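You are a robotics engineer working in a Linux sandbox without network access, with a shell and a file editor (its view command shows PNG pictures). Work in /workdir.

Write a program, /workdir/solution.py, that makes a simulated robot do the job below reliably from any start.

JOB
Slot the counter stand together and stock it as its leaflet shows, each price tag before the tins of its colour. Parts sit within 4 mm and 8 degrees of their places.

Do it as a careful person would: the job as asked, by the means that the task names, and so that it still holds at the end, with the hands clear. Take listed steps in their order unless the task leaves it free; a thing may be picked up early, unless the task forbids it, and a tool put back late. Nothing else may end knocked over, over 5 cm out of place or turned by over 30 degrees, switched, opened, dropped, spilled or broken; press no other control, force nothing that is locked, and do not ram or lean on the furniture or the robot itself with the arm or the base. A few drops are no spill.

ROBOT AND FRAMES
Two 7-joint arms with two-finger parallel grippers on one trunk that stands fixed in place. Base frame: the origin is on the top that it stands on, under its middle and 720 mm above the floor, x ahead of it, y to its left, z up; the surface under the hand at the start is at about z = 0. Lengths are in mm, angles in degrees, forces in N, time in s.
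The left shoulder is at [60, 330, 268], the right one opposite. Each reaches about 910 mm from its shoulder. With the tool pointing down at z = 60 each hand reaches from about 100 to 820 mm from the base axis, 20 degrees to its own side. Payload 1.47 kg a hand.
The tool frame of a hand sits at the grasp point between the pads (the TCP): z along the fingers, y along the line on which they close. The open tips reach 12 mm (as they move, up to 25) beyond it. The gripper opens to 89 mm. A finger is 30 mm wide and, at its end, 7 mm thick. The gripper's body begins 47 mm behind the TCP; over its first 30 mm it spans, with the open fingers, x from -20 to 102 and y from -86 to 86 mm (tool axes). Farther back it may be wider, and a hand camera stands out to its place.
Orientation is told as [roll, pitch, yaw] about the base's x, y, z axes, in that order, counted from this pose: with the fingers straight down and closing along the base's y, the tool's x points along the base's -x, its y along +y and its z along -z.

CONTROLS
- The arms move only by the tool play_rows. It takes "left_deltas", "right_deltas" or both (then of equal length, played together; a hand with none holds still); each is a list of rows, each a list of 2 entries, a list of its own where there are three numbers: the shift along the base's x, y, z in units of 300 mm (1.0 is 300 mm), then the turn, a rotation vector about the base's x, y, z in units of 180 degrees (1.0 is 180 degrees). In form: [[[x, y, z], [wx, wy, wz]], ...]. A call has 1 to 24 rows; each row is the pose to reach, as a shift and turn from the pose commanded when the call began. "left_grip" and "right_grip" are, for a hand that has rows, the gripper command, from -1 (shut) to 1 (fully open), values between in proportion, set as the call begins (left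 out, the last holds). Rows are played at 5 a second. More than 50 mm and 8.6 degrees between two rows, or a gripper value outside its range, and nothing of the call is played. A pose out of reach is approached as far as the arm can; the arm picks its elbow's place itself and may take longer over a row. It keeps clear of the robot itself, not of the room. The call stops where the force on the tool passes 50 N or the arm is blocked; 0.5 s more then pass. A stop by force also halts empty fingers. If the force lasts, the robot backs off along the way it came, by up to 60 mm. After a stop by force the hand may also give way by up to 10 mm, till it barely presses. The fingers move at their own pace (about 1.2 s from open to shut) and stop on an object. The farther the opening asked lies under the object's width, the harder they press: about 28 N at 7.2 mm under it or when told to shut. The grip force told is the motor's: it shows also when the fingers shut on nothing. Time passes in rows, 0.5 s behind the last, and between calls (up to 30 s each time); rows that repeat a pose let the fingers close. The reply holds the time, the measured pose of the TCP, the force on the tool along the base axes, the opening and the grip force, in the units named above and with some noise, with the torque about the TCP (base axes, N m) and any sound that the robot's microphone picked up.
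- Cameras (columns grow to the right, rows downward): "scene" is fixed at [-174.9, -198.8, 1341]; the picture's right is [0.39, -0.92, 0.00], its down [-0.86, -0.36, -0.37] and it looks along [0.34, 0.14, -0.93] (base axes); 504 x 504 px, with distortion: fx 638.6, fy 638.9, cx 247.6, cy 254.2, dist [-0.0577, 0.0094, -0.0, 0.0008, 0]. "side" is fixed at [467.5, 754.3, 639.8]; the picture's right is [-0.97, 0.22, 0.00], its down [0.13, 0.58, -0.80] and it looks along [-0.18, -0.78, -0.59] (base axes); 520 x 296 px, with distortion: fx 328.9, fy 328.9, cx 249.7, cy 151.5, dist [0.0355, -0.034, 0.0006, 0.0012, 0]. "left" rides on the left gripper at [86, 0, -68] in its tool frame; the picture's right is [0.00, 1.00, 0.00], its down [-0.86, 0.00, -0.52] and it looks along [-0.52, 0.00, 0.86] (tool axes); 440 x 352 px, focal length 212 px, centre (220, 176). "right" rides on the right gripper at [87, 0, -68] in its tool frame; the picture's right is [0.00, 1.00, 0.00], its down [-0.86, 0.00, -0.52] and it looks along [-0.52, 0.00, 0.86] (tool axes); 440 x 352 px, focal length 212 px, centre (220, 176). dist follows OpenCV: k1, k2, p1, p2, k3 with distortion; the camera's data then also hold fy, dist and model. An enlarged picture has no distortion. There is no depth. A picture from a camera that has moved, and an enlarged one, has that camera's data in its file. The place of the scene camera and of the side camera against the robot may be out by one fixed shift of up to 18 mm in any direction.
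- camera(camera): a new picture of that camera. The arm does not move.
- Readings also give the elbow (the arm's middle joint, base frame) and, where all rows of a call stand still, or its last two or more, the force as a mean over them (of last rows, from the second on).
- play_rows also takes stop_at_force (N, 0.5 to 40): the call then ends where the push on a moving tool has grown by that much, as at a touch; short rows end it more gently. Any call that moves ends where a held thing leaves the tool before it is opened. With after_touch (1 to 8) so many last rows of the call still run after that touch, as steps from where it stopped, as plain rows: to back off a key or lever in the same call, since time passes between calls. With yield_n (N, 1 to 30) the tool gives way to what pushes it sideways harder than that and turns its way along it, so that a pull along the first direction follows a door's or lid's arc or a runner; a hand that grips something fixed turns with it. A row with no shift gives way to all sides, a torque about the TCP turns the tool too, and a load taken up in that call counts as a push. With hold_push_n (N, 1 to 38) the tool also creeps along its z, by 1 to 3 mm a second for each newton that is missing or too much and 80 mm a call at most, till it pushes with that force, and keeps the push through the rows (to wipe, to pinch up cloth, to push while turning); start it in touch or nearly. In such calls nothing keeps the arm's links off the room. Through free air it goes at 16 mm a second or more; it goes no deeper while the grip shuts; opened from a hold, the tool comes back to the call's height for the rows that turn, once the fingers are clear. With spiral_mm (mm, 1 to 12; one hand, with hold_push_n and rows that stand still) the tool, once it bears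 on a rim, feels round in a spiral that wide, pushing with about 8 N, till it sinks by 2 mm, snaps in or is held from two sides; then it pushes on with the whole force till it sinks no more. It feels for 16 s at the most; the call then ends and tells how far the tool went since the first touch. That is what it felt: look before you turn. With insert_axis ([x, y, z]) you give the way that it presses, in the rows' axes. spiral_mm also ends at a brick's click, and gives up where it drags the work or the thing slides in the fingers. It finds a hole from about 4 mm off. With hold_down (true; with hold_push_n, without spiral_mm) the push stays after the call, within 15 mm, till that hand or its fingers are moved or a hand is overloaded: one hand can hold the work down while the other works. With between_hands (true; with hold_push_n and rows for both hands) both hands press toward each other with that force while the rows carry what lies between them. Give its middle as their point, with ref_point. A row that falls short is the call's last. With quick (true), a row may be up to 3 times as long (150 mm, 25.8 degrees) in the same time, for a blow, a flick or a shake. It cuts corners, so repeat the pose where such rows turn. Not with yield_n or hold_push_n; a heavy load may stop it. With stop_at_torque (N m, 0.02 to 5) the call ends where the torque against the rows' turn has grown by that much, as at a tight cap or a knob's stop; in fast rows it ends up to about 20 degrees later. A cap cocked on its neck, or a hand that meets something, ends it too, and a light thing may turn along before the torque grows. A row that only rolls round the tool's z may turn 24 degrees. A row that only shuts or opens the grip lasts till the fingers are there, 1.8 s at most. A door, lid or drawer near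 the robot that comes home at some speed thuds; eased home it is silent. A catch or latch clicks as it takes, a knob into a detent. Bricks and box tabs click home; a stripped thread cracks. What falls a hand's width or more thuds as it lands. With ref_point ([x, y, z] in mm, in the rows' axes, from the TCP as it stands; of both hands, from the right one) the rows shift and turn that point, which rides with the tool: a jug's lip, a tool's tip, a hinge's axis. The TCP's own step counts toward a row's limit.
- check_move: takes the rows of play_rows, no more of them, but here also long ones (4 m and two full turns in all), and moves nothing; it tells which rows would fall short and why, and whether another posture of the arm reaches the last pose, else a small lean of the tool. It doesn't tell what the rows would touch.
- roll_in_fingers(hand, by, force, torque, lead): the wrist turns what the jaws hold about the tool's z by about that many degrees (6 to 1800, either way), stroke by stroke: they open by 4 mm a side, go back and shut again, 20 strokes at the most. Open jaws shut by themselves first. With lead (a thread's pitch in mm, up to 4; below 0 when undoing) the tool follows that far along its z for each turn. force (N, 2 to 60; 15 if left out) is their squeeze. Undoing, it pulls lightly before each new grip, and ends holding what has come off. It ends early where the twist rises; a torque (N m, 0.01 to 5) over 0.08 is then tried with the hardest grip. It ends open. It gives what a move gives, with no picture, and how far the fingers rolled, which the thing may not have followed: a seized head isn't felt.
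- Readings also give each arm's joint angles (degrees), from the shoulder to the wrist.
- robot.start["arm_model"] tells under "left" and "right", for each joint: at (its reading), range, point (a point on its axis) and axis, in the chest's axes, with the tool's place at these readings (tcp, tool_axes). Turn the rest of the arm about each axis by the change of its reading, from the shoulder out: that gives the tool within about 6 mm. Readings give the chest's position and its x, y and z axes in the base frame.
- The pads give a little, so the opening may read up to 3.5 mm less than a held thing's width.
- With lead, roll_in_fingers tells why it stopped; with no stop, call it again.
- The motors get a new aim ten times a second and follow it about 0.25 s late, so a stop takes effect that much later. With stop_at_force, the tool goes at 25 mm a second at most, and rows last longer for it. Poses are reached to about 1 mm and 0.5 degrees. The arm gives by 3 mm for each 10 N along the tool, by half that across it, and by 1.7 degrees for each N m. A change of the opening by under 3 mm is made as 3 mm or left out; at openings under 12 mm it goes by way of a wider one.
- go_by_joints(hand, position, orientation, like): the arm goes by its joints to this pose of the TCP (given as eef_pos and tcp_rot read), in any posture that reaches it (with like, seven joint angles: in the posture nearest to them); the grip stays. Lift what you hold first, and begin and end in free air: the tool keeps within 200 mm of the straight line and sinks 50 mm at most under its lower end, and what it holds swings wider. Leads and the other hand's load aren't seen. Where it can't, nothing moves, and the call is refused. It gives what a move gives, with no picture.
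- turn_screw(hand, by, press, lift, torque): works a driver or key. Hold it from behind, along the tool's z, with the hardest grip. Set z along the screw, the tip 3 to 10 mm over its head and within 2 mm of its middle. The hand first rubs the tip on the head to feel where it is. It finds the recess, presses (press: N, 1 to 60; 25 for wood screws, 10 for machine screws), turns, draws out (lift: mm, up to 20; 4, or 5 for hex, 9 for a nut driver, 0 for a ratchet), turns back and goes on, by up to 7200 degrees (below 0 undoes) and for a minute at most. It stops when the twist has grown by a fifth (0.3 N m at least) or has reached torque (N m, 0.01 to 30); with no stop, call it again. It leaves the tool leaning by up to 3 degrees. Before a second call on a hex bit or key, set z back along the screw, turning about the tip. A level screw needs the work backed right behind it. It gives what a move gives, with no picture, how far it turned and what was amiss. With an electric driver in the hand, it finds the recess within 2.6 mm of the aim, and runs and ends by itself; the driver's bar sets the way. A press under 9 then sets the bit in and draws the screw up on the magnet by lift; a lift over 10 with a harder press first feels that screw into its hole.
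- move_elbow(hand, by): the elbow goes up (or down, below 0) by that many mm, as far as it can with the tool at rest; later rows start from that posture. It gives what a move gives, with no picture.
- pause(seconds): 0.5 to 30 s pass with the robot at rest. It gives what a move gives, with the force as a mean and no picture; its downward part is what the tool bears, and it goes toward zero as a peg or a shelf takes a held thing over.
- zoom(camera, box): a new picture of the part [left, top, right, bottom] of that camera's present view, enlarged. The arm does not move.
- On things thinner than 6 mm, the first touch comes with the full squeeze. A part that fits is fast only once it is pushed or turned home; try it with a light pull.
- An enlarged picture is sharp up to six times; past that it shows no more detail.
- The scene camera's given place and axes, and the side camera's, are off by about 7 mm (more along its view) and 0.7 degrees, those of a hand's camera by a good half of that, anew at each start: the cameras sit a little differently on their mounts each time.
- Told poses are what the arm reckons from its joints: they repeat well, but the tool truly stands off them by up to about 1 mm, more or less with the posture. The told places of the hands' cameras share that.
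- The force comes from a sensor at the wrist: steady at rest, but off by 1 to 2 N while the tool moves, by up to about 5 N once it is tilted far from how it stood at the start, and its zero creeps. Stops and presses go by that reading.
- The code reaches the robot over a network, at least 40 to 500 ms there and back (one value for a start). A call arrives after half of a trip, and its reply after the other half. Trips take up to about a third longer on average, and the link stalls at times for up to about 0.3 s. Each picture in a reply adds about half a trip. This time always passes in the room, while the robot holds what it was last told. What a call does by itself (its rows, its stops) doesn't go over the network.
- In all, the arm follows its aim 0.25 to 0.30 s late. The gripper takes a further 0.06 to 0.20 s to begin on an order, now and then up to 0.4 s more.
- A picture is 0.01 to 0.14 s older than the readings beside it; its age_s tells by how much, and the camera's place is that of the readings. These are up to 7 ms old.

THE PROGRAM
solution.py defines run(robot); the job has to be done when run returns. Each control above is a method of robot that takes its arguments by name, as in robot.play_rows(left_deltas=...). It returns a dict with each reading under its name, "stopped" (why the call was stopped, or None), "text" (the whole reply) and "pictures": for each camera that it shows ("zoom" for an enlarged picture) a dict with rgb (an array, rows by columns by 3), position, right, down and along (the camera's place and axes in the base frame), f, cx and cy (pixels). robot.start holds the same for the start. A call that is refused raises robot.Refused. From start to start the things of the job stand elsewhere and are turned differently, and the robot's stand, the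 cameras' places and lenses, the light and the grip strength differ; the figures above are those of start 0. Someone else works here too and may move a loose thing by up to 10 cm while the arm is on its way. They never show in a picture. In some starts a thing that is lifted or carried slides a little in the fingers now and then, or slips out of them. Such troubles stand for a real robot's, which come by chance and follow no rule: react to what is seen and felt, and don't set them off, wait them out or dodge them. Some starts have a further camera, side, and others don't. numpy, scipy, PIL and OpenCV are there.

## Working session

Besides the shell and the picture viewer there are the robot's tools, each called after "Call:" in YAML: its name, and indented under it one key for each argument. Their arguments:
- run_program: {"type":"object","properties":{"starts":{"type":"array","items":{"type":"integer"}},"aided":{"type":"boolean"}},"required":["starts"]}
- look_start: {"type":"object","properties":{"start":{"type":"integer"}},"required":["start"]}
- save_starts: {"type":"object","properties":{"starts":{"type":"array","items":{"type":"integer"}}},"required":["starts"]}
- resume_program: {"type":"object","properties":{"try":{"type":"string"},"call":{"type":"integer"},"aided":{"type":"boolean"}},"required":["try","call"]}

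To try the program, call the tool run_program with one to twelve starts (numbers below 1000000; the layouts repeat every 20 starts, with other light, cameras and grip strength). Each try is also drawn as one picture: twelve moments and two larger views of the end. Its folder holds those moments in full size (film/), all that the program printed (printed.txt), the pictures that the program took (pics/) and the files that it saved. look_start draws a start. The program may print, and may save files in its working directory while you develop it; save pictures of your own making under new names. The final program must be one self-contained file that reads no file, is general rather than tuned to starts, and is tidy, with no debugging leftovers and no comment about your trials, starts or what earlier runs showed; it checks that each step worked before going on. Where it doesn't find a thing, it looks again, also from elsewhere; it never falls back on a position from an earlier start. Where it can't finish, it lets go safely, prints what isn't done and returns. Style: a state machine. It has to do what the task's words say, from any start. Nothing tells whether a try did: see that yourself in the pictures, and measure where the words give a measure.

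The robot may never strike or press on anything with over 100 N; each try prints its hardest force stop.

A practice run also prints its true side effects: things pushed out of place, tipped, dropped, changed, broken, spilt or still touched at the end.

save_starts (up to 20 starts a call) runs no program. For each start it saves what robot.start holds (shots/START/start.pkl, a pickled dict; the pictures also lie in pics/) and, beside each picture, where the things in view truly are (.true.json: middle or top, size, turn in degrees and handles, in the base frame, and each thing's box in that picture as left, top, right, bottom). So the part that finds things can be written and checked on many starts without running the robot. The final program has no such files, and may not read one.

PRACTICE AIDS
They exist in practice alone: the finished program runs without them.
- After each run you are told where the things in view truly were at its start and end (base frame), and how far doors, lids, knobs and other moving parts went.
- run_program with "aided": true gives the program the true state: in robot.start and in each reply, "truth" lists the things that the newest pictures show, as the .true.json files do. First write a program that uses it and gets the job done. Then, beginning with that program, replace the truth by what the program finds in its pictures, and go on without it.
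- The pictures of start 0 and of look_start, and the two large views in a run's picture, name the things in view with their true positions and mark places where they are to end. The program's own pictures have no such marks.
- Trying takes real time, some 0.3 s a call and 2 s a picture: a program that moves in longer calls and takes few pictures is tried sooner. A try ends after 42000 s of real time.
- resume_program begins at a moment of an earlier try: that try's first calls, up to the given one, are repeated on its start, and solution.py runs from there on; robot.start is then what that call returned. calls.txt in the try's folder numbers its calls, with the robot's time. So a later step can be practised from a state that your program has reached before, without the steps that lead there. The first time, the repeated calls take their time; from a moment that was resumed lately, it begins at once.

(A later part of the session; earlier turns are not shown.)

```bash
cd /workdir && cat src/90_job.py
```

```text
# ----------------------------------------------------------- state machine

class State(Enum):
    """Each state is the name of its method in Job."""
    DRAW_IN = "draw_in"
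    CALIBRATE = "calibrate"
    CHART = "chart"
    CHOOSE = "choose"
    REACH = "reach"
    GRASP = "grasp"
    SHIFT = "shift"
    DRAG = "drag"
    CARRY = "carry"
    HAND_OVER = "hand_over"
    AIM = "aim"
    LOWER = "lower"
    PRESS = "press"
    EASE_OFF = "ease_off"
    SET_DOWN = "set_down"
    RELEASE = "release"
    CHECK = "check"
    INSPECT = "inspect"
    RECOVER = "recover"
    GIVE_UP = "give_up"
    DONE = None


class Job:
    """The state machine. Each state does one step, checks it, and returns the next state."""

    GOOD_FIT, TRUE_FIT = (3.2, 6.5), (2.4, 1.5)  # by how far a part may be shifted and turned in its seat
    MOST_TRIES, MOST_SETBACKS = 12, 40
    NUDGES = 1.5 * np.array([0 * X, 0 * X, X, -X, Y, -Y])  # added to the aim, after so many misses

    def __init__(self, robot):
        self.cell = Cell(robot)
        self.layout = self.planner = None
        self.seats, self.move = [], None
        self.spot = None  # the tool pose at which the hand is to work next
        self.resume, self.setbacks, self.misses = State.DRAW_IN, 0, 0

    def run(self, state=State.DRAW_IN):
        while state is not State.DONE:
            try:
                state = getattr(self, state.value)()
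            except Setback as setback:
                print(f"Setback: {setback}.")
                self.setbacks, self.cell.whim = self.setbacks + 1, min(self.cell.whim + 12, 48)
                state = State.RECOVER if self.setbacks < self.MOST_SETBACKS else State.GIVE_UP

    # getting to know the place

    def draw_in(self):
        for arm in self.cell.arms.values():
            arm.draw_in()
        self.resume = State.CALIBRATE
        return self.resume

    def calibrate(self):
        self.cell.forget()
        self.layout = Layout(self.cell)
        self.planner = Planner(self.cell, self.layout)
        self.layout.take_overview()
        self.layout.find_anywhere(self.layout.foot, np.arange(0, 360, 7.5))
        self.layout.calibrate()
        return State.CHART

    def chart(self):
        self.layout.find_surroundings()
        self.layout.find_boards()
        self.layout.find_goods()
        self.seats = seats_for(self.layout.flavours)
        self.resume, self.cell.whim, self.layout.overview = State.INSPECT, 0, []
        return State.CHOOSE

    # one part

    def choose(self):
        seat = next((seat for seat in self.seats if seat.part is None), None)
        if seat is None:
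            return State.INSPECT
        seat.tries += 1
        if seat.tries > self.MOST_TRIES:
            return State.GIVE_UP
        self.layout.update(seat.name)
        self.move, self.misses = self.planner.next_move(seat), 0
        return State.REACH

    def hover(self, pose, grip):
        """Bring the hand over the place where it holds the part in that pose."""
        arm, part, tool = self.move.arm, self.move.part, pose @ grip
        self.spot = tool
        height = clear_height(part.shape, pose, [body for body in self.cell.obstacles() if body is not part])
        arm.travel(*posture(arm.hand, moved(tool, np.outer((height, height / 2, 0), way_up(tool)))))

    def second_look(self, pose, towards):
        """A station of the other hand's camera, or else of the scene's, to see the part at about that pose."""
        arm = self.move.arm
        busy = posture(arm.hand, moved(pose @ self.move.grip, np.outer((0, 70, 140), Z)))
        try:
            return self.cell.look(edge_points(self.move.part), towards, [arm.other],
                                  np.vstack([arm.joints, busy[~np.isnan(busy[:, 0])]]))
        except Unseen:
            return self.cell.station("scene")

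    def confirm(self):
        """Measure the loose part under the hand; False if it isn't there."""
        cell, part = self.cell, self.move.part
        views = cell.shoot(cell.station(self.move.arm.hand), part.corners, 1)
        if share_in_sight(views, part, cell.known()) < 0.15:
            views += cell.shoot(self.second_look(part.pose, SLANTS), part.corners, 1)
        return self.layout.confirm(views, part, resting_play(part))

    def reach(self):
        move, planned = self.move, self.move.part.pose
        move.arm.set_gap(move.width + move.play)
        self.hover(planned, move.grip)
        if not self.layout.audit(self.cell.shoot(self.cell.station(move.arm.hand))):
            return State.CHOOSE
        if not self.confirm() or np.greater(apart(planned, move.part.pose), (6, 20)).any():
            return State.CHOOSE
        return State.DRAG if move.drags else State.GRASP

    def close_on(self, move, pose):
        """Bring the fingers round the part, which has that pose, and shut them."""
        arm, tool = move.arm, pose @ move.grip
        arm.glide(moved(tool, 45 * way_up(tool)), 15)
        arm.feel_to(tool, 4)
        arm.set_gap(0)
        if not -3.5 < arm.gap - move.width < 3:
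            arm.set_gap(max(arm.gap, move.width) + move.play)
            raise Setback(f"the fingers missed the {move.part.name}")
        arm.other.load = None
        arm.load, arm.hold = move.part, inv(move.grip)

    def let_go(self, move):
        arm = move.arm
        arm.load = None
        arm.set_gap(move.width + move.play)
        arm.glide(moved(arm.target, 45 * way_up(arm.target)), 8)

    def check_hold(self):
        arm = self.move.arm
        if arm.gap < max(self.move.width / 2, self.move.width - 6):
            self.layout.lose(arm.load)
            arm.load = self.spot = None
            raise Setback(f"the {self.move.part.name} slipped out of the fingers")

    def height(self):
        """How high the part is over its goal."""
        return self.move.part.place[2] - self.move.goal[2, 3]

    def offset(self):
        """How far the part is beside its goal."""
        return norm((self.move.part.pose - self.move.goal)[:2, 3])

    def engaged(self):
        """Whether the part is so far in its seat that pulling it out could take others along."""
        move = self.move
        return bool(move.seat and self.height() < 0.55 * move.seat.lead and self.offset() < 7
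                    and apart(move.part.pose, move.goal)[1] < 12)

    def grasp(self):
        move, arm, source = self.move, self.move.arm, self.layout.squared(self.move.part)
        self.close_on(move, source)
        if move.shifts:
            return State.SHIFT
        if self.engaged():
            return State.AIM
        tool = arm.target
        arm.feel_to(moved(tool, 30 * Z), force=15)
        arm.glide(moved(tool, clear_height(move.part.shape, source, self.cell.obstacles()) * Z), 15)
        return State.CARRY

    def shift(self):
        """Move a board along its row of the rack, just over the groove, at whose end its slots would catch."""
        move, arm = self.move, self.move.arm
        start = arm.target @ arm.hold
        step = start[:3, 0] * (start[:3, 0] @ (move.goal - start)[:3, 3])
        move.goal = moved(start, step)
        arm.feel_to(moved(arm.target, (RIB_TOP - RACK_TOP + 5) * Z), force=15)
        self.check_hold()
        arm.feel_to(moved(arm.target, step), force=4)
        return State.SET_DOWN

    def drag(self):
        """Press the fingertips on a fallen board and draw it along; then it has to be looked for anew."""
        move, arm, part = self.move, self.move.arm, self.move.part
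        arm.feel_to(part.pose @ move.grip)
        if not arm.glide(moved(arm.target, -22 * Z), 2, stop_at_force=4):
            raise Setback(f"the fingers missed the {part.name}")
        arm.glide(moved(arm.target, (move.goal - part.pose)[:3, 3] * [1, 1, 0]), 4, hold_push_n=6)
        arm.glide(moved(arm.target, 45 * Z), 10)
        part.pose, self.spot = move.goal, None
        self.layout.lose(part)
        return State.CHOOSE

    def carry(self):
        move = self.move
        self.check_hold()
        self.hover(move.goal, inv(move.arm.hold))
        self.check_hold()
        return State.HAND_OVER if move.then else State.AIM if move.seat else State.SET_DOWN

    def hand_over(self):
        """Hold the part out, measure it, and take it with the other hand."""
        cell, part, give, take = self.cell, self.move.part, self.move, self.move.then
        give.arm.glide(give.goal @ inv(give.arm.hold), 15)
        take.arm.set_gap(take.width + 2 * take.play)
        tool = part.pose @ take.grip
        start = posture(take.arm.hand, moved(tool, [PASSING_WAY * way_up(tool)]))[0]
        take.arm.follow(None if np.isnan(start[0]) else take.arm.route(start))
        views = [view for hand in HANDS for view in cell.shoot(cell.station(hand), part.corners, 1)]
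        self.check_hold()
        scan(views, part, cell.known(), slid(give.arm.tool, give.arm.hold, 12), 1.5)
        if climb(views, part, cell.known(), 3 * ANY_WAY) < self.layout.SURE:
            raise Setback(f"the {part.name} is not seen in the fingers")
        give.arm.hold = inv(give.arm.tool) @ part.pose
        self.close_on(take, part.pose)
        self.move, self.misses = take, 0
        self.let_go(give)
        give.arm.park()
        return State.CARRY

    def watch(self):
        """Views of the seat and the part, from the working hand and from the other one."""
        move, arm, cell = self.move, self.move.arm, self.cell
        corners = apply(move.goal, move.part.shape.corners)
        points = np.vstack([corners, corners + (move.seat.lead + 6) * Z, move.goal[:3, 3] + grid(*[(-40, 40)] * 3)])
        views, ways = cell.shoot(cell.station(arm.hand), points, 1), move.seat.watched_from(self.layout.foot)
        for towards in [ways] if share_in_sight(views, move.part, cell.known()) > 0.1 else [ways[:1], ways[-1:]]:
            views += cell.shoot(self.second_look(move.goal, towards), points, 1)
        return self.layout.anchored(views)

    def aim(self):
        """Come down to just over the seat, and measure how the part hangs against it."""
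        move, arm, part, foot = self.move, self.move.arm, self.move.part, self.layout.foot
        in_foot, before = inv(foot.pose) @ move.goal, foot.pose
        if self.height() > move.seat.lead + 8:
            self.layout.follow_foot(self.cell.shoot(self.cell.station(arm.hand)))
            move.goal = foot.pose @ in_foot
            if apart(before, foot.pose)[0] > 8:
                return State.CARRY
            if arm.glide(moved(move.goal @ inv(arm.hold), (move.seat.lead + 6) * Z), 5, stop_at_force=5):
                self.misses += 1
                arm.glide(moved(arm.tool, 8 * Z))
        self.check_hold()
        merit = self.layout.gauge(self.watch(), part, held_play(arm.hold),
                                  slid(arm.tool, arm.hold, 32 if self.misses else 16))
        move.goal = foot.pose @ in_foot
        self.check_hold()
        if merit < self.layout.SURE:
            raise Setback(f"the {part.name} is not seen in the fingers")
        arm.hold = inv(arm.tool) @ part.pose
        if hand_room((move.goal @ inv(arm.hold))[None], arm.gap, self.cell.obstacles())[0] < -1:
            raise Setback(f"the {part.name} has slid too far in the fingers")
        return State.LOWER

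    def lower(self):
        """Lead the part into its seat with a light touch; if it hangs far beside that, it is raised first."""
        move, arm = self.move, self.move.arm
        if self.offset() > 7:
            lowest = move.part.corners[:, 2].min() - apply(move.goal, move.part.shape.corners)[:, 2].min()
            arm.glide(moved(arm.target, max(move.seat.lead + 4 - lowest, 0) * Z), 5)
        for offset in move.seat.way_from(self.height()):
            offset = self.layout.foot.pose[:3, :3] @ (offset + self.NUDGES[self.misses % len(self.NUDGES)])
            if arm.glide(moved(move.goal @ inv(arm.hold), offset), 2, stop_at_force=min(8 + 2 * self.misses, 20)):
                return State.EASE_OFF
        return State.PRESS

    def press(self):
        """Press the part down until it bears, and tell by the depth whether it is home."""
        move, arm = self.move, self.move.arm
        weight = arm.force[2]
        for force in move.seat.pushes:
            stopped = arm.glide(moved(move.goal @ inv(arm.hold), -(5 + 0.45 * force) * Z), 2, stop_at_force=force)
            self.check_hold()
            if self.height() < 1.5:
                break
        if self.height() > 2.5 or not (stopped or arm.force[2] > weight + 3):
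            return State.EASE_OFF
        if arm.force[2] > weight + 2:
            arm.glide(moved(arm.tool, 0.5 * Z))
        return State.RELEASE

    def ease_off(self):
        """Draw back a little from what is in the part's way, to measure again."""
        self.check_hold()
        self.misses += 1
        if self.misses >= len(self.NUDGES):
            raise Setback(f"the {self.move.part.name} did not go home")
        self.move.arm.glide(moved(self.move.arm.tool, 8 * Z))
        return State.AIM

    def set_down(self):
        """Let the part down in a spare place until it bears, which is early if it has slid in the fingers."""
        move, arm = self.move, self.move.arm
        tool, weight = move.goal @ inv(arm.hold), arm.force[2]
        bears = (arm.glide(moved(tool, 10 * Z), 4, stop_at_force=5)
                 or arm.glide(moved(tool, -8 * Z), 2, stop_at_force=4) or arm.force[2] > weight + 2)
        self.check_hold()
        if not bears or self.height() > (13 if move.part in self.layout.boards else 22):
            raise Setback(f"the {move.part.name} did not come to rest")
        return State.RELEASE

    def release(self):
        self.let_go(self.move)
        return State.CHECK

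    def check(self):
        """See how the part has come to rest; where it did not go home, the stand may be to blame."""
        move, arm, part = self.move, self.move.arm, self.move.part
        dropped = moved(part.pose, np.outer(np.arange(0, self.height() - 2, 1.5), -Z))
        if move.seat is None:
            part.pose = move.goal
            self.confirm()
        elif self.layout.gauge(self.watch(), part, resting_play(part), dropped) < self.layout.SURE:
            self.layout.lose(part)
        elif self.accept(part, move.seat):
            self.cell.whim = 0
        self.spot = None
        arm.rise()
        return State.INSPECT if self.misses > 2 else State.CHOOSE

    def sits(self, part, seat):
        """Whether the part is in the seat; the sides have to stand true until the header is on."""
        pose = inv(self.layout.foot.pose @ seat.pose) @ part.pose
        shift = norm(pose[:3, 3] * (1 if part.shape is TAG else 0.7, 0.7, 1))  # slots and rings leave little play
        turn = max(angle(pose[:3, 2], Z), 0 if part.shape is TIN else angle(np.abs(pose[:3, 0]), X))
        strict = part.shape is SIDE and len(self.layout.built()) <= 3
        return np.less((shift, turn), self.TRUE_FIT if strict else self.GOOD_FIT).all()

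    def accept(self, part, seat):
        """Count the part as built in if it sits, and else as loose."""
        seat.part = part if self.sits(part, seat) else None
        part.rest_on(seat.part and self.layout.foot)
        return seat.part is part

    # the end, and trouble

    def inspect(self):
        """Look over all that is in or by its seat, twice if in doubt; what doesn't sit is done again."""
        layout = self.layout
        doubts = [(part, seat) for seat in self.seats for part in self.cell.known()
                  if part.name == seat.name and apart(layout.foot.pose @ seat.pose, part.pose)[0] < 15]
        for last in (False, True):
            views = layout.look_at_stand(0.5 * last) if doubts or not last else []
            for part, seat in list(doubts):
                start = part.pose
                if layout.gauge(views, part, resting_play(part)) < layout.SURE:
                    part.pose = start
                    if last:
                        layout.lose(part)
                        seat.part = None
                elif self.accept(part, seat):
                    doubts.remove((part, seat))
        if not all(seat.part for seat in self.seats):
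            return State.CHOOSE
        for arm in self.cell.arms.values():
            arm.park()
        print("The stand is built and stocked.")
        return State.DONE

    def recover(self):
        """Get the hands clear; then go on with the part in hand, put it aside, or take stock."""
        move = self.move
        if move and move.arm.load:
            self.check_hold()
            if self.engaged():
                return State.RELEASE
        for arm in self.cell.arms.values():
            arm.rise()
        self.misses += 1
        if move and move.arm.load and self.misses < 3:
            return State.CARRY
        if self.spot is not None:
            move.arm.sore_spots.append(self.spot)
            self.spot = None
            if not move.arm.load and move.part.pose is not None:
                self.layout.lose(move.part)
        if not (move and move.arm.load):
            return self.resume
        self.move = self.planner.put_aside(move) or move
        return State.CARRY if self.misses < 12 else State.GIVE_UP

    def give_up(self):
        """Set down what is held, clear the hands and tell what is left to do."""
        if self.move and self.move.arm.load:
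            arm, aside = self.move.arm, not self.engaged() and self.planner.put_aside(self.move)
            with suppress(Setback):
                if aside:
                    self.hover(aside.goal, aside.grip)
            with suppress(Setback):
                arm.glide(moved(arm.tool, -arm.load.corners[:, 2].min() * Z), 3, stop_at_force=4)
                self.let_go(self.move)
        for arm in self.cell.arms.values():
            with suppress(Setback):
                arm.rise()
                arm.park()
        left = [seat.name for seat in self.seats if seat.part is None] if self.seats else ["the whole stand"]
        print("Not done:", ", ".join(left) or "the last look over the stand")
        return State.DONE


def run(robot):
    Job(robot).run()
```

```bash
cd /workdir && cat src/80_layout.py
```

```text
# ------------------------------------------------------------------ layout

SLANTS = apply(yaws(np.arange(0, 360, 45)), [(0.7, 0, 1)])[:, 0]  # directions to look down from


def tilted(circle_part, step, tilts):
    """Turns with each of the tilts about a part's length, at headings over so many degrees."""
    return (yaws(np.arange(0, circle_part, step))[:, None] @ pose_of(turn=np.outer(tilts, X))).reshape(-1, 4, 4)


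def levelled(pose):
    """The pose turned the least way, so that one of its axes stands upright."""
    axis = pose[:3, np.abs(pose[2, :3]).argmax()]
    axis = axis * np.sign(axis[2])
    return pose_of(pose[:3, 3], unit(np.cross(axis, Z)) * angle(axis, Z)) @ moved(pose, -pose[:3, 3])


def around(place, reach, height):
    """Points that fill a box on the table round a place."""
    return grid(span(reach, reach), span(reach, reach), (2, height)) + place * [1, 1, 0]


def edge_points(body, most=60):
    return apply(body.pose, body.shape.dots[thinned(len(body.shape.dots), most)])


def resting_play(part):
    """How far a part at rest may well be off from where it was seen, in its own six directions."""
    level = np.sqrt(1 - np.minimum(part.pose[2, :3] ** 2, 1))
    turns = {TIN: (0.5, 0.5, 0), TAG: (3, 1, 3)}.get(part.shape, (1, 0.4, 0.6))
    return np.r_[0.8 + 2.2 * level, turns]


def slid(tool, hold, reach):
    """Poses to which a part may have slid and turned between the pads."""
    steps = reach * grid(span(1, 0.125), [0], span(1, 0.15), [0], span(1, 0.125), [0])
    return tool @ pose_of(steps[:, :3] + 12 * Z, steps[:, 3:]) @ pose_of(-12 * Z) @ hold


def held_play(hold):
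    """The same for a part in the fingers, which can slide and turn between the pads."""
    across = np.minimum(np.abs(hold[1, :3]), 1)
    return np.r_[2 + 3 * np.sqrt(1 - across**2), 0.5 + 2.5 * across]


class Layout:
    """The things of the job, and the ways to find them."""

    AREA = np.array([[110, -560], [560, 560]])
    # The merits of a thing that is gone, that is where it should be, that a search may take, and beyond doubt.
    ABSENT, SURE, FOUND, PLAIN = 0.13, 0.3, 0.37, 0.55
    FOOT_PLAY = np.array([6, 6, 6, 0.6, 0.6, 3])
    CAMERA_PLAY, STATION_PLAY = np.repeat([9, 0.8], 3), np.repeat([0.6, 0.08], 3)

    def __init__(self, cell):
        self.cell = cell
        self.foot, self.leaflet = Body("stand foot", FOOT, "grey"), Body("leaflet", LEAFLET, "paper")
        self.rack, self.tray = Body("board rack", RACK, "wood"), Body("tray", TRAY, "grey")
        self.crates, self.carton = Body("crates", CRATES, "blue"), Body("carton", CARTON)
        self.boards = [Body("header board", CROSS["header"], "brown"),
                       Body("side board", SIDE, "red"), Body("side board", SIDE, "red"),
                       Body("middle board", CROSS["middle"], "orange"), Body("front board", CROSS["front"], "cream")]
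        self.tins = [Body(f"{flavour} tin", TIN, flavour) for flavour in FLAVOURS * 2]
        self.tags = [Body(f"{flavour} tag", TAG, flavour) for flavour in FLAVOURS]
        self.parts = self.boards + self.tins + self.tags
        cell.bodies += [self.foot, self.leaflet, self.rack, self.tray, self.crates, self.carton, *self.parts]
        self.overview, self.flavours, self.last_seen, self.missing = [], None, {}, set()

    def places(self, step, heights=(0,), near=None, reach=0):
        """Places all over the work area, or round one place."""
        low, high = self.AREA if near is None else near[:2] + [[-reach], [reach]]
        return grid(np.arange(low[0], high[0], step), np.arange(low[1], high[1], step), heights)

    def find(self, views, body, places, turns, play, tries=4, sure=SURE):
        """Search for a body; it is left out of the model if it isn't found."""
        body.base = None
        found = search(views, body, self.cell.known(), places, turns, play, tries) > sure
        if not found:
            body.pose = None
        return found

    def wider_looks(self):
        """The wide views of the work area, again and again, each time with one more from elsewhere."""
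        yield self.overview
        for y, side in ((0, 0.5), (-280, 0.3), (280, -0.3), (0, -0.5), (-280, -0.2), (280, 0.2)):
            station = self.cell.look(around(np.array([330, y, 0]), 170, 60), [(-0.3, side, 1)])
            self.overview += self.cell.shoot(station)
            yield self.overview

    def from_two_sides(self, points, towards, grain=0.5):
        """Views of the points from about one of the directions, and from the far side of that."""
        first = self.cell.look(points, towards)
        views = self.cell.shoot(first, points, grain)
        back = 0.6 * unit((points.mean(0) - first.pose[:3, 3]) * [1, 1, 0]) + Z
        return views + self.cell.shoot(self.cell.look(points, apply(yaws([-60, 0, 60]), [back])[:, 0]), points, grain)

    # the foot and the cameras

    def find_anywhere(self, body, headings):
        if not any(self.find(views, body, self.places(10), yaws(headings), np.array([9, 9, 0, 0, 0, 5]), 6,
                             max(0.42 - 0.04 * looks, self.SURE)) for looks, views in enumerate(self.wider_looks())):
            raise Unseen(f"the {body.name} is not to be seen")

    def take_overview(self):
        for arm in self.cell.arms.values():
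            arm.park()
        self.overview = self.cell.shoot(self.cell.station("scene"), grid(*self.AREA.T, [0]))

    def sight_foot(self, station):
        """Close views of the foot, where its corners show in the first, and how much better it fits turned about."""
        foot, start, results = self.foot, self.foot.pose, []
        wide = self.cell.shoot(station, around(foot.place, 260, 40), 3)
        station.camera.balance(wide[0])
        for turn in (0, 180):
            merit = search(wide, foot, self.cell.known(), self.places(7, near=start[:3, 3], reach=100),
                           yaws(heading(start) + turn + span(6, 6)), self.FOOT_PLAY, sunk=40)
            results.append((merit, foot.pose @ pose_of(turn=turn * Z)))
        merit, foot.pose = best_of(results)
        if merit < self.SURE:
            foot.pose = start
            return []
        views = self.cell.shoot(station, foot.corners)
        corners = views[0].pixels(apply(foot.pose, FOOT_BOX))
        foot.pose = pose_of(foot.place * [1, 1, 0], heading(foot.pose) * Z)
        return [(views, corners, results[1][0] - results[0][0])]

    def walk_round_foot(self):
        """Sightings of the foot by the scene camera, and by each hand's camera from three sides."""
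        sightings = self.sight_foot(self.cell.station("scene"))
        if not sightings:
            self.overview = [view for view in self.overview if view.camera.name in HANDS]
        for arm in self.cell.arms.values():
            for towards in ((0, 0.7, 1), (-0.55, 0, 1), (0, -0.7, 1))[::SENSE[arm.hand]]:
                station = self.cell.look(edge_points(self.foot), [towards], [arm])
                sightings += self.sight_foot(station)
                self.overview += self.cell.shoot(station)
                if not sightings:
                    raise Unseen("the stand's foot is lost from sight")
            arm.park()
        return sightings

    def foot_corners(self, views):
        """Where the foot's corners show in the first view, as these views alone have it."""
        foot, start = self.foot, self.foot.pose
        climb(views, foot, [foot], 0.6 * self.FOOT_PLAY)
        fit(views, [foot], [foot], {foot: self.FOOT_PLAY})
        corners, foot.pose = views[0].pixels(apply(foot.pose, FOOT_BOX)), start
        return corners

    def align(self, play, views, corners):
        """Move the foot and the cameras until its corners show there in the views; returns each view's miss."""
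        starts = [thing.pose for thing in play]

        def misses(state):
            for (thing, scale), start, step in zip(play.items(), starts, state.reshape(-1, 6)):
                thing.pose = start @ pose_of(*(scale * step).reshape(2, 3))
            points = apply(self.foot.pose, FOOT_BOX)
            return np.array([(view.pixels(points) - pixels) * view.pixel_size(self.foot.place)
                             for view, pixels in zip(views, corners)])

        best = least_squares(lambda state: np.append(state, misses(state)), np.zeros(6 * len(play)), loss="soft_l1")
        return norm(misses(best.x)).mean(-1)

    def calibrate(self):
        """Look at the foot from several sides, to learn where it is and how each camera sits."""
        foot = self.foot
        sightings, corners, votes = zip(*self.walk_round_foot())
        firsts = [views[0] for views in sightings]
        play = {foot: np.array([20, 20, 0, 0, 0, 5]), **{view.camera: self.CAMERA_PLAY for view in firsts}}
        self.align(play, firsts, corners)
        foot.pose = foot.pose @ pose_of(turn=180 * (sum(votes) > 0) * Z)
        misses = self.align(play, firsts, [self.foot_corners(views) for views in sightings])
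        agreed = [views for views, miss in zip(sightings, misses) if miss < 3]
        if any([views[0].camera.name for views in agreed].count(hand) < 2
               or apart(np.eye(4), self.cell.cameras[hand].pose)[1] > 3 for hand in HANDS):
            raise Unseen("the views of the stand's foot don't agree")
        views = sum(agreed, [])
        fit(views, [foot], [foot], {**play, **{view.station: self.STATION_PLAY for view in views}}, (1.5, 1, 0.7))

    # the surroundings

    def read_leaflet(self):
        """Find the leaflet and read from it the flavours' order, left to right."""
        cell, leaflet = self.cell, self.leaflet
        places = grid(np.arange(380, 620, 7), np.arange(-200, 460, 7), [0])
        poses = (pose_of(places)[:, None] @ yaws(span(16, 8) - 90)).reshape(-1, 4, 4)
        for views in self.wider_looks():
            if read_plan_view(views, leaflet, cell.known(), poses)[1] > 0.3:
                points = apply(leaflet.pose @ SHEET, grid((-100, 210), (0, 200), [1]))
                close = cell.shoot(cell.look(points, [(leaflet.pose @ SHEET)[:3, 2] + Z]), points, 1.2)
                steps = grid(span(24, 3), span(24, 3), [0], [0], [0], span(12, 4))
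                near = leaflet.pose @ pose_of(steps[:, :3], steps[:, 3:])
                self.flavours, score = read_plan_view(close, leaflet, cell.known(), near)
                if score > 0.5:
                    climb(close + views, leaflet, cell.known(), np.array([8, 14, 0, 0, 0, 7]))
                    return
            leaflet.pose = None
        raise Unseen("the leaflet is not to be read")

    def find_crates(self):
        """Place the crates where the views turn blue across their edges."""
        poses = pose_of(grid(np.arange(320, 560, 5), np.arange(-520, -40, 5), [0]), -90 * Z)
        inward, scores = 10 * CRATES.ways[:, [1, 0, 2]], 0
        for view in self.overview:
            blue = cv2.morphologyEx(np.float32(view.likeness("blue") > 0.3), cv2.MORPH_CLOSE, np.ones((15, 15)))
            clear = (1 - blue) * open_pixels(view, self.crates, self.cell.known(), 0)
            scores += (view.read(blue, apply(poses, CRATES.dots + inward))
                       * view.read(clear, apply(poses, CRATES.dots - inward))).mean(-1)
        if scores.max() > 0.3:
            self.crates.pose = self.carton.pose = poses[scores > 0.9 * scores.max()].mean(0)

    def find_surroundings(self):
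        self.read_leaflet()
        self.find_crates()
        self.find_anywhere(self.rack, np.arange(-180, 0, 7.5))
        self.cell.keep_out = [HEAD, LOW_ZONE]

    # loose parts

    def ways_to_rest(self, part, near, reach):
        """How a part may rest, the likeliest first: places, turns, play, and a bonus to its merit."""
        def anywhere(step, heights):
            return self.places(step, heights, near, reach)

        half = part.shape.high
        if part in self.last_seen:
            last = self.last_seen[part]
            yield last[:3, 3] + grid(span(9, 3), span(9, 3), span(4, 4)), moved(last, -last[None, :3, 3]), 3 * ANY_WAY, 0.02
        if part.shape is TIN:
            yield anywhere(6, [half[2] + 2]), yaws([-90]), (5, 5, 2, 0.5, 0.5, 0), 0.08
            yield anywhere(7, [half[1] + 2]), tilted(180, 12, [90]), (5, 2, 5, 2, 7, 0), 0
        elif part.shape is TAG:
            rail = grid(span(100, 3), [RAIL_Y], [RAIL_TOP + TAG_BRIDGE - half[2]])
            yield apply(self.tray.pose, rail), yaws([heading(self.tray.pose)]), (3, 2, 1, 1, 0.3, 1), 0.1
            yield anywhere(5, [half[2] + 2]), tilted(180, 15, [0]), (4, 4, 2, 1, 0.3, 8), 0.04
            yield anywhere(5, [half[1] + 2]), tilted(180, 15, [90]), (4, 2, 4, 1, 8, 0.3), 0.04
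            yield anywhere(5, [half[2]]), tilted(180, 15, (-60, -30, 30, 60)), (4, 4, 4, 15, 6, 10), 0
        else:
            rows = apply(self.rack.pose, grid(span(120, 6), span(100, 3), [RACK_TOP + half[2]]))
            ways = heading(self.rack.pose) + np.array([0, 180] if part.shape is SIDE else [0])
            yield rows, yaws(*(way + span(4, 2) for way in ways)), (5, 2.5, 0.5, 0.3, 0.2, 1), 0.1
            yield anywhere(10, [half[1] + 2]), tilted(360, 8, (-90, 90)), (8, 2, 8, 1, 5, 1), 0
        if part in self.last_seen or part in self.missing:
            for low in (10, 70):
                yield anywhere(12, low + np.arange(0, 60, 12)), ANY_TURN, np.repeat([min(0.3 * norm(half), 9), 10], 3), -0.04

    def find_part(self, views, part, near=None, reach=0):
        """Search for a part round a place, or all over the work area."""
        results, part.base = [(0, None)], None
        for places, turns, play, bonus in self.ways_to_rest(part, near, reach):
            merit = search(views, part, self.cell.known(), places, turns, np.array(play))
            if merit > self.FOUND:
                results.append((merit + bonus, part.pose))
            if bonus >= 0.08 and merit + bonus > self.PLAIN + 0.2 * (part in self.last_seen):
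                break
        part.pose = best_of(results)[1]
        return part.pose is not None

    def find_boards(self):
        views = self.from_two_sides(apply(self.rack.pose, grid((-130, 130), (-100, 100), (8, 130))),
                                    [(-0.15, 0.45, 1), (-0.15, -0.45, 1)])
        for board in self.boards:
            self.find_part(views, board)
        climb(views, self.rack, self.cell.known(), np.array([9, 9, 0, 0, 0, 2]))
        self.reconcile(views, [self.rack, *self.boards])

    def find_goods(self):
        for views in self.wider_looks():
            found = [tin.place for tin in self.tins if self.find_part(views, tin)]
            if len(found) > 2:
                break
        else:
            raise Unseen("the tins are not to be seen")
        middle = np.mean(found, 0) * [1, 1, 0] - 30 * X
        views = self.from_two_sides(middle + grid((-130, 110), (-140, 170), (12, 60)), [(0, 0.4, 1), (0, -0.4, 1)])
        views += [view for view in self.overview if view.camera.name == "scene"]
        for tin in self.tins:
            if tin.pose is None or not self.confirm(views, tin, np.array([3, 3, 2, 0.3, 0.3, 0])):
                self.find_part(views, tin, middle, 230)
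        self.find_tray(views, middle)
        self.reconcile(views, [self.tray, *self.tins])
        for tag in self.tags:
            self.find_part(views, tag, self.tray.place, 230)

    def find_tray(self, views, near):
        """Its rail hardly shows, so the tins tell which way it faces: they stand towards its back."""
        tray, play = self.tray, np.array([8, 8, 0, 0, 0, 4])
        if not self.find(views, tray, self.places(8, near=near, reach=80), yaws(np.arange(-180, 0, 6)), play, 4, 0.2):
            raise Unseen("the tray is not to be seen")
        if sum(apply(inv(tray.pose), tin.place)[1] for tin in self.tins if tin.pose is not None) < 0:
            tray.pose = tray.pose @ pose_of(turn=180 * Z)
            climb(views, tray, self.cell.known(), play / 2)

    def reconcile(self, views, bodies):
        """Fit the bodies and the places of the cameras together, so that the views agree."""
        bodies = [body for body in bodies if body.pose is not None]
        fit(views, bodies, self.cell.known(), {**{view.station: 2 * self.STATION_PLAY for view in views},
                                               **{body: resting_play(body) for body in bodies}}, (3, 2, 1.5, 1))

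    def lose(self, part):
        """Take a part out of the model, and remember where to look for it."""
        self.last_seen[part], self.cell.keep_out = part.pose, [HEAD, LOW_ZONE]
        part.base = None
        part.pose = None

    def confirm(self, views, part, play):
        """Fit a part to the views; it counts as lost if they don't show it about where it should be."""
        start = part.pose
        if climb(views, part, self.cell.known(), play) > self.SURE:
            if part.shape is TIN and part in self.last_seen and upside_down(views, part, self.cell.known()):
                part.pose = part.pose @ pose_of(turn=180 * X)
            return True
        part.pose = start
        self.lose(part)
        return False

    def audit(self, views):
        """Lose each loose part that the views should show but don't, or whose rack has moved; True if there is none."""
        bodies, start = self.cell.known(), self.rack.pose
        loose = [part for part in self.cell.obstacles() if part in self.parts and part.base is None]
        if set(loose) & set(self.boards) and share_in_sight(views, self.rack, bodies) > 0.1:
            self.follow(views, self.rack)
        missing = [part for part in loose if part in self.boards and apart(start, self.rack.pose)[0] > 6
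                   or share_in_sight(views, part, bodies) > 0.2
                   and evidence(views, part, bodies, part.pose[None], 2).prod() < self.ABSENT**2]
        for part in missing:
            self.lose(part)
        return not missing

    def follow(self, views, body):
        """Search round its place for a thing that holds parts, in case it has been moved."""
        bodies = self.cell.known()
        merit, start = climb(views, body, bodies, np.array([3, 3, 0, 0, 0, 1])), body.pose
        if search(views, body, bodies, self.places(6, near=body.place, reach=115),
                  yaws(heading(start) + span(40, 5)), np.array([5, 5, 0, 0, 0, 3])) < max(merit + 0.08, 0.25):
            body.pose = start

    def look_round(self, part):
        """Look closely where a part was last seen, for it and for all that has been moved; True if it is found."""
        holder = self.rack if part in self.boards else self.tray
        near = self.last_seen.get(part, holder.pose)[:3, 3]
        views = self.from_two_sides(around(near, 150, 70), CHANCE.permutation(SLANTS)[:3] + 0.4 * Z)
        self.audit(views)
        for body in (self.foot, self.rack, self.tray):
            if share_in_sight(views, body, self.cell.known()) > 0.4:
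                self.follow(views, body)
        for lost in self.parts:
            if lost is part or lost.own_pose is None and lost not in self.missing:
                self.find_part(views, lost, near, 220)
                if lost.pose is not None and norm((lost.place - near)[:2]) > 130 and not self.stands_ready(lost):
                    self.lose(lost)
        return part.pose is not None

    def seek(self, part):
        """Look for a lost part where it was last seen, and then all over the work area."""
        for arm in self.cell.arms.values():
            arm.rise()
        last = self.last_seen.get(part)
        if self.look_round(part) or self.last_seen.get(part) is not last and self.look_round(part):
            return
        self.missing.add(part)
        self.take_overview()
        for views in self.wider_looks():
            if self.find_part(views, part):
                self.lose(part)
                if self.look_round(part):
                    self.missing.remove(part)
                    break
        self.overview = []

    def study(self, part):
        """Look closely at the ends of a part that lies about, to learn just how it lies and which way up."""
        cell, views, half = self.cell, [], part.shape.high
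        length = np.eye(3)[half.argmax()]
        for end in (-length, length):
            face = apply(part.pose, (half.max() + 1) * end + 0.7 * grid(*[span(1, 1)] * 3) * half * (1 - length))
            views += cell.shoot(cell.look(face, [0.7 * part.pose[:3, :3] @ end + Z]),
                                apply(part.pose, part.shape.corners + 6 * unit(part.shape.corners)))
        results, stations = [], {view.station: self.STATION_PLAY for view in views}
        for level, turn in itertools.product((False, True), [0] if part.shape in (TIN, SIDE) else (0, 180)):
            part.pose = best_of(results or [(0, part.pose)])[1] @ pose_of(turn=turn * X)
            if level:
                part.pose = levelled(part.pose)
            turns = 0.3 + 4 * np.abs(part.pose[2, :3]) if level else (8, 4, 4)
            climb(views, part, cell.known(), np.r_[4, 4, 5, turns])
            fit(views, [part], cell.known(), {part: np.r_[3, 3, 3, turns], **stations})
            merit = evidence(views, part, cell.known(), part.pose[None], 0.3).mean()
            results.append((merit + (0.03 * part.pose[2, 2] + 0.04 * level) * (part.shape is TAG), part.pose))
        part.pose = best_of(results)[1]
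        if part.shape is TIN:
            part.pose = frame(part.place, Z + 0.01 * X, part.pose[:3, 2])
        return self.confirm(views, part, 0.3 * ANY_WAY)

    def squared(self, part):
        """The part's pose without the slight tilt that its measurement may have."""
        level = levelled(part.pose)
        return level if apart(level, part.pose)[1] < 4.5 else part.pose

    def stands_ready(self, part):
        """Whether a part stands upright; a tag has to be on the tray's rail as well."""
        pose = inv(self.tray.pose) @ part.pose
        return pose[2, 2] > 0.97 and (part.shape is not TAG or abs(pose[1, 3] - RAIL_Y) < 4 and pose[2, 3] > 21)

    def loose(self, name):
        return [part for part in self.cell.known() if part.name == name and part.base is None]

    def update(self, name):
        """Find what is lost, and make sure of the next part if it lies about."""
        for part in 2 * self.parts:
            if part.own_pose is None and (part.name == name or part not in self.missing):
                self.seek(part)
        if not self.loose(name):
            raise Unseen(f"the {name} is not to be seen")
        self.cell.keep_out = [HEAD]
        for part in self.loose(name):
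            if not self.stands_ready(part) and not self.study(part):
                raise Unseen(f"the {name} is not where it was")

    # the stand

    def built(self):
        return [self.foot] + [part for part in self.parts if part.base is self.foot]

    def register(self, views):
        """Shift the stand to where the first view has it, and the other views to agree with that."""
        bodies, shifts = self.cell.known(), grid(span(8, 1), span(8, 1), [0])
        for station, some in itertools.groupby(views, lambda view: view.station):
            scores = sum(len(view.outline(body, bodies)[0]) * body.shape.step
                         * evidence([view], body, bodies, moved(body.pose, shifts), 1)[0]
                         for view, body in itertools.product(some, self.built()))
            shift = shifts[((scores + 100) * (1 - 0.015 * norm(shifts))).argmax()]
            if station is views[0].station:
                self.foot.pose = moved(self.foot.pose, shift)
            else:
                station.pose = moved(station.pose, -shift)

    def stand_shows(self, views):
        """Fit the stand to the views; True if they show it about where it should be."""
        foot, bodies = self.foot, self.cell.known()
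        self.register(views)
        fit(views, self.built(), bodies, {foot: np.array([3, 3, 0.5, 0, 0, 0.6])}, (2.5, 1.5))
        merits = [merit_of(views, body, bodies) for body in self.built() if share_in_sight(views, body, bodies) > 0.1]
        return bool(merits) and max(np.median(merits), merits[0] - 0.1) > self.SURE

    def follow_foot(self, views):
        """Make sure where the stand is; it may have been moved."""
        foot = self.foot
        foot.pose = start = pose_of(foot.place * [1, 1, 0], heading(foot.pose) * Z)
        if not self.stand_shows(views):
            self.follow(views, foot)
            if not self.stand_shows(views):
                foot.pose = start
                raise Unseen("the stand is not where it was")

    def look_at_stand(self, aside):
        """Views of all that is built, from the front, or so much aside of it, and from behind."""
        self.follow_foot(self.cell.shoot(self.cell.look(around(self.foot.place, 190, 60), [Z])))
        points = np.vstack([edge_points(body, 16) for body in self.built()])
        return self.anchored(self.from_two_sides(points, [self.foot.pose[:3, :3] @ (aside, -0.7, 1)]))

    def frames(self, views):
        """The play of the stand and of the views, in the frame of the first view."""
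        stations = {view.station: 3 * self.STATION_PLAY for view in views if view.station is not views[0].station}
        return {self.foot: np.array([3, 3, 1, 0.1, 0.1, 0.6]), **stations}

    def anchored(self, views):
        """The views, after they and the stand have been brought to agree."""
        self.register(views)
        fit(views, self.built(), self.cell.known(), self.frames(views), (2.5, 1.5, 1))
        return views

    def gauge(self, views, part, play, poses=()):
        """Measure a part against the stand in anchored views; returns the part's merit."""
        bodies = self.cell.known()
        results = [(climb(views, part, bodies, scope) + bonus, part.pose)
                   for scope, bonus in ((play / 4, 0.02), (play, 0), (play + 3, -0.03))]
        if len(poses):
            scan(views, part, bodies, poses, 1.5)
            results.append((climb(views, part, bodies, play / 2) - 0.02, part.pose))
        part.pose = best_of(results)[1]
        fit(views, [*self.built(), part], bodies, {**self.frames(views), part: play / 2}, (1.5, 1, 0.7))
        return merit_of(views, part, bodies)
```

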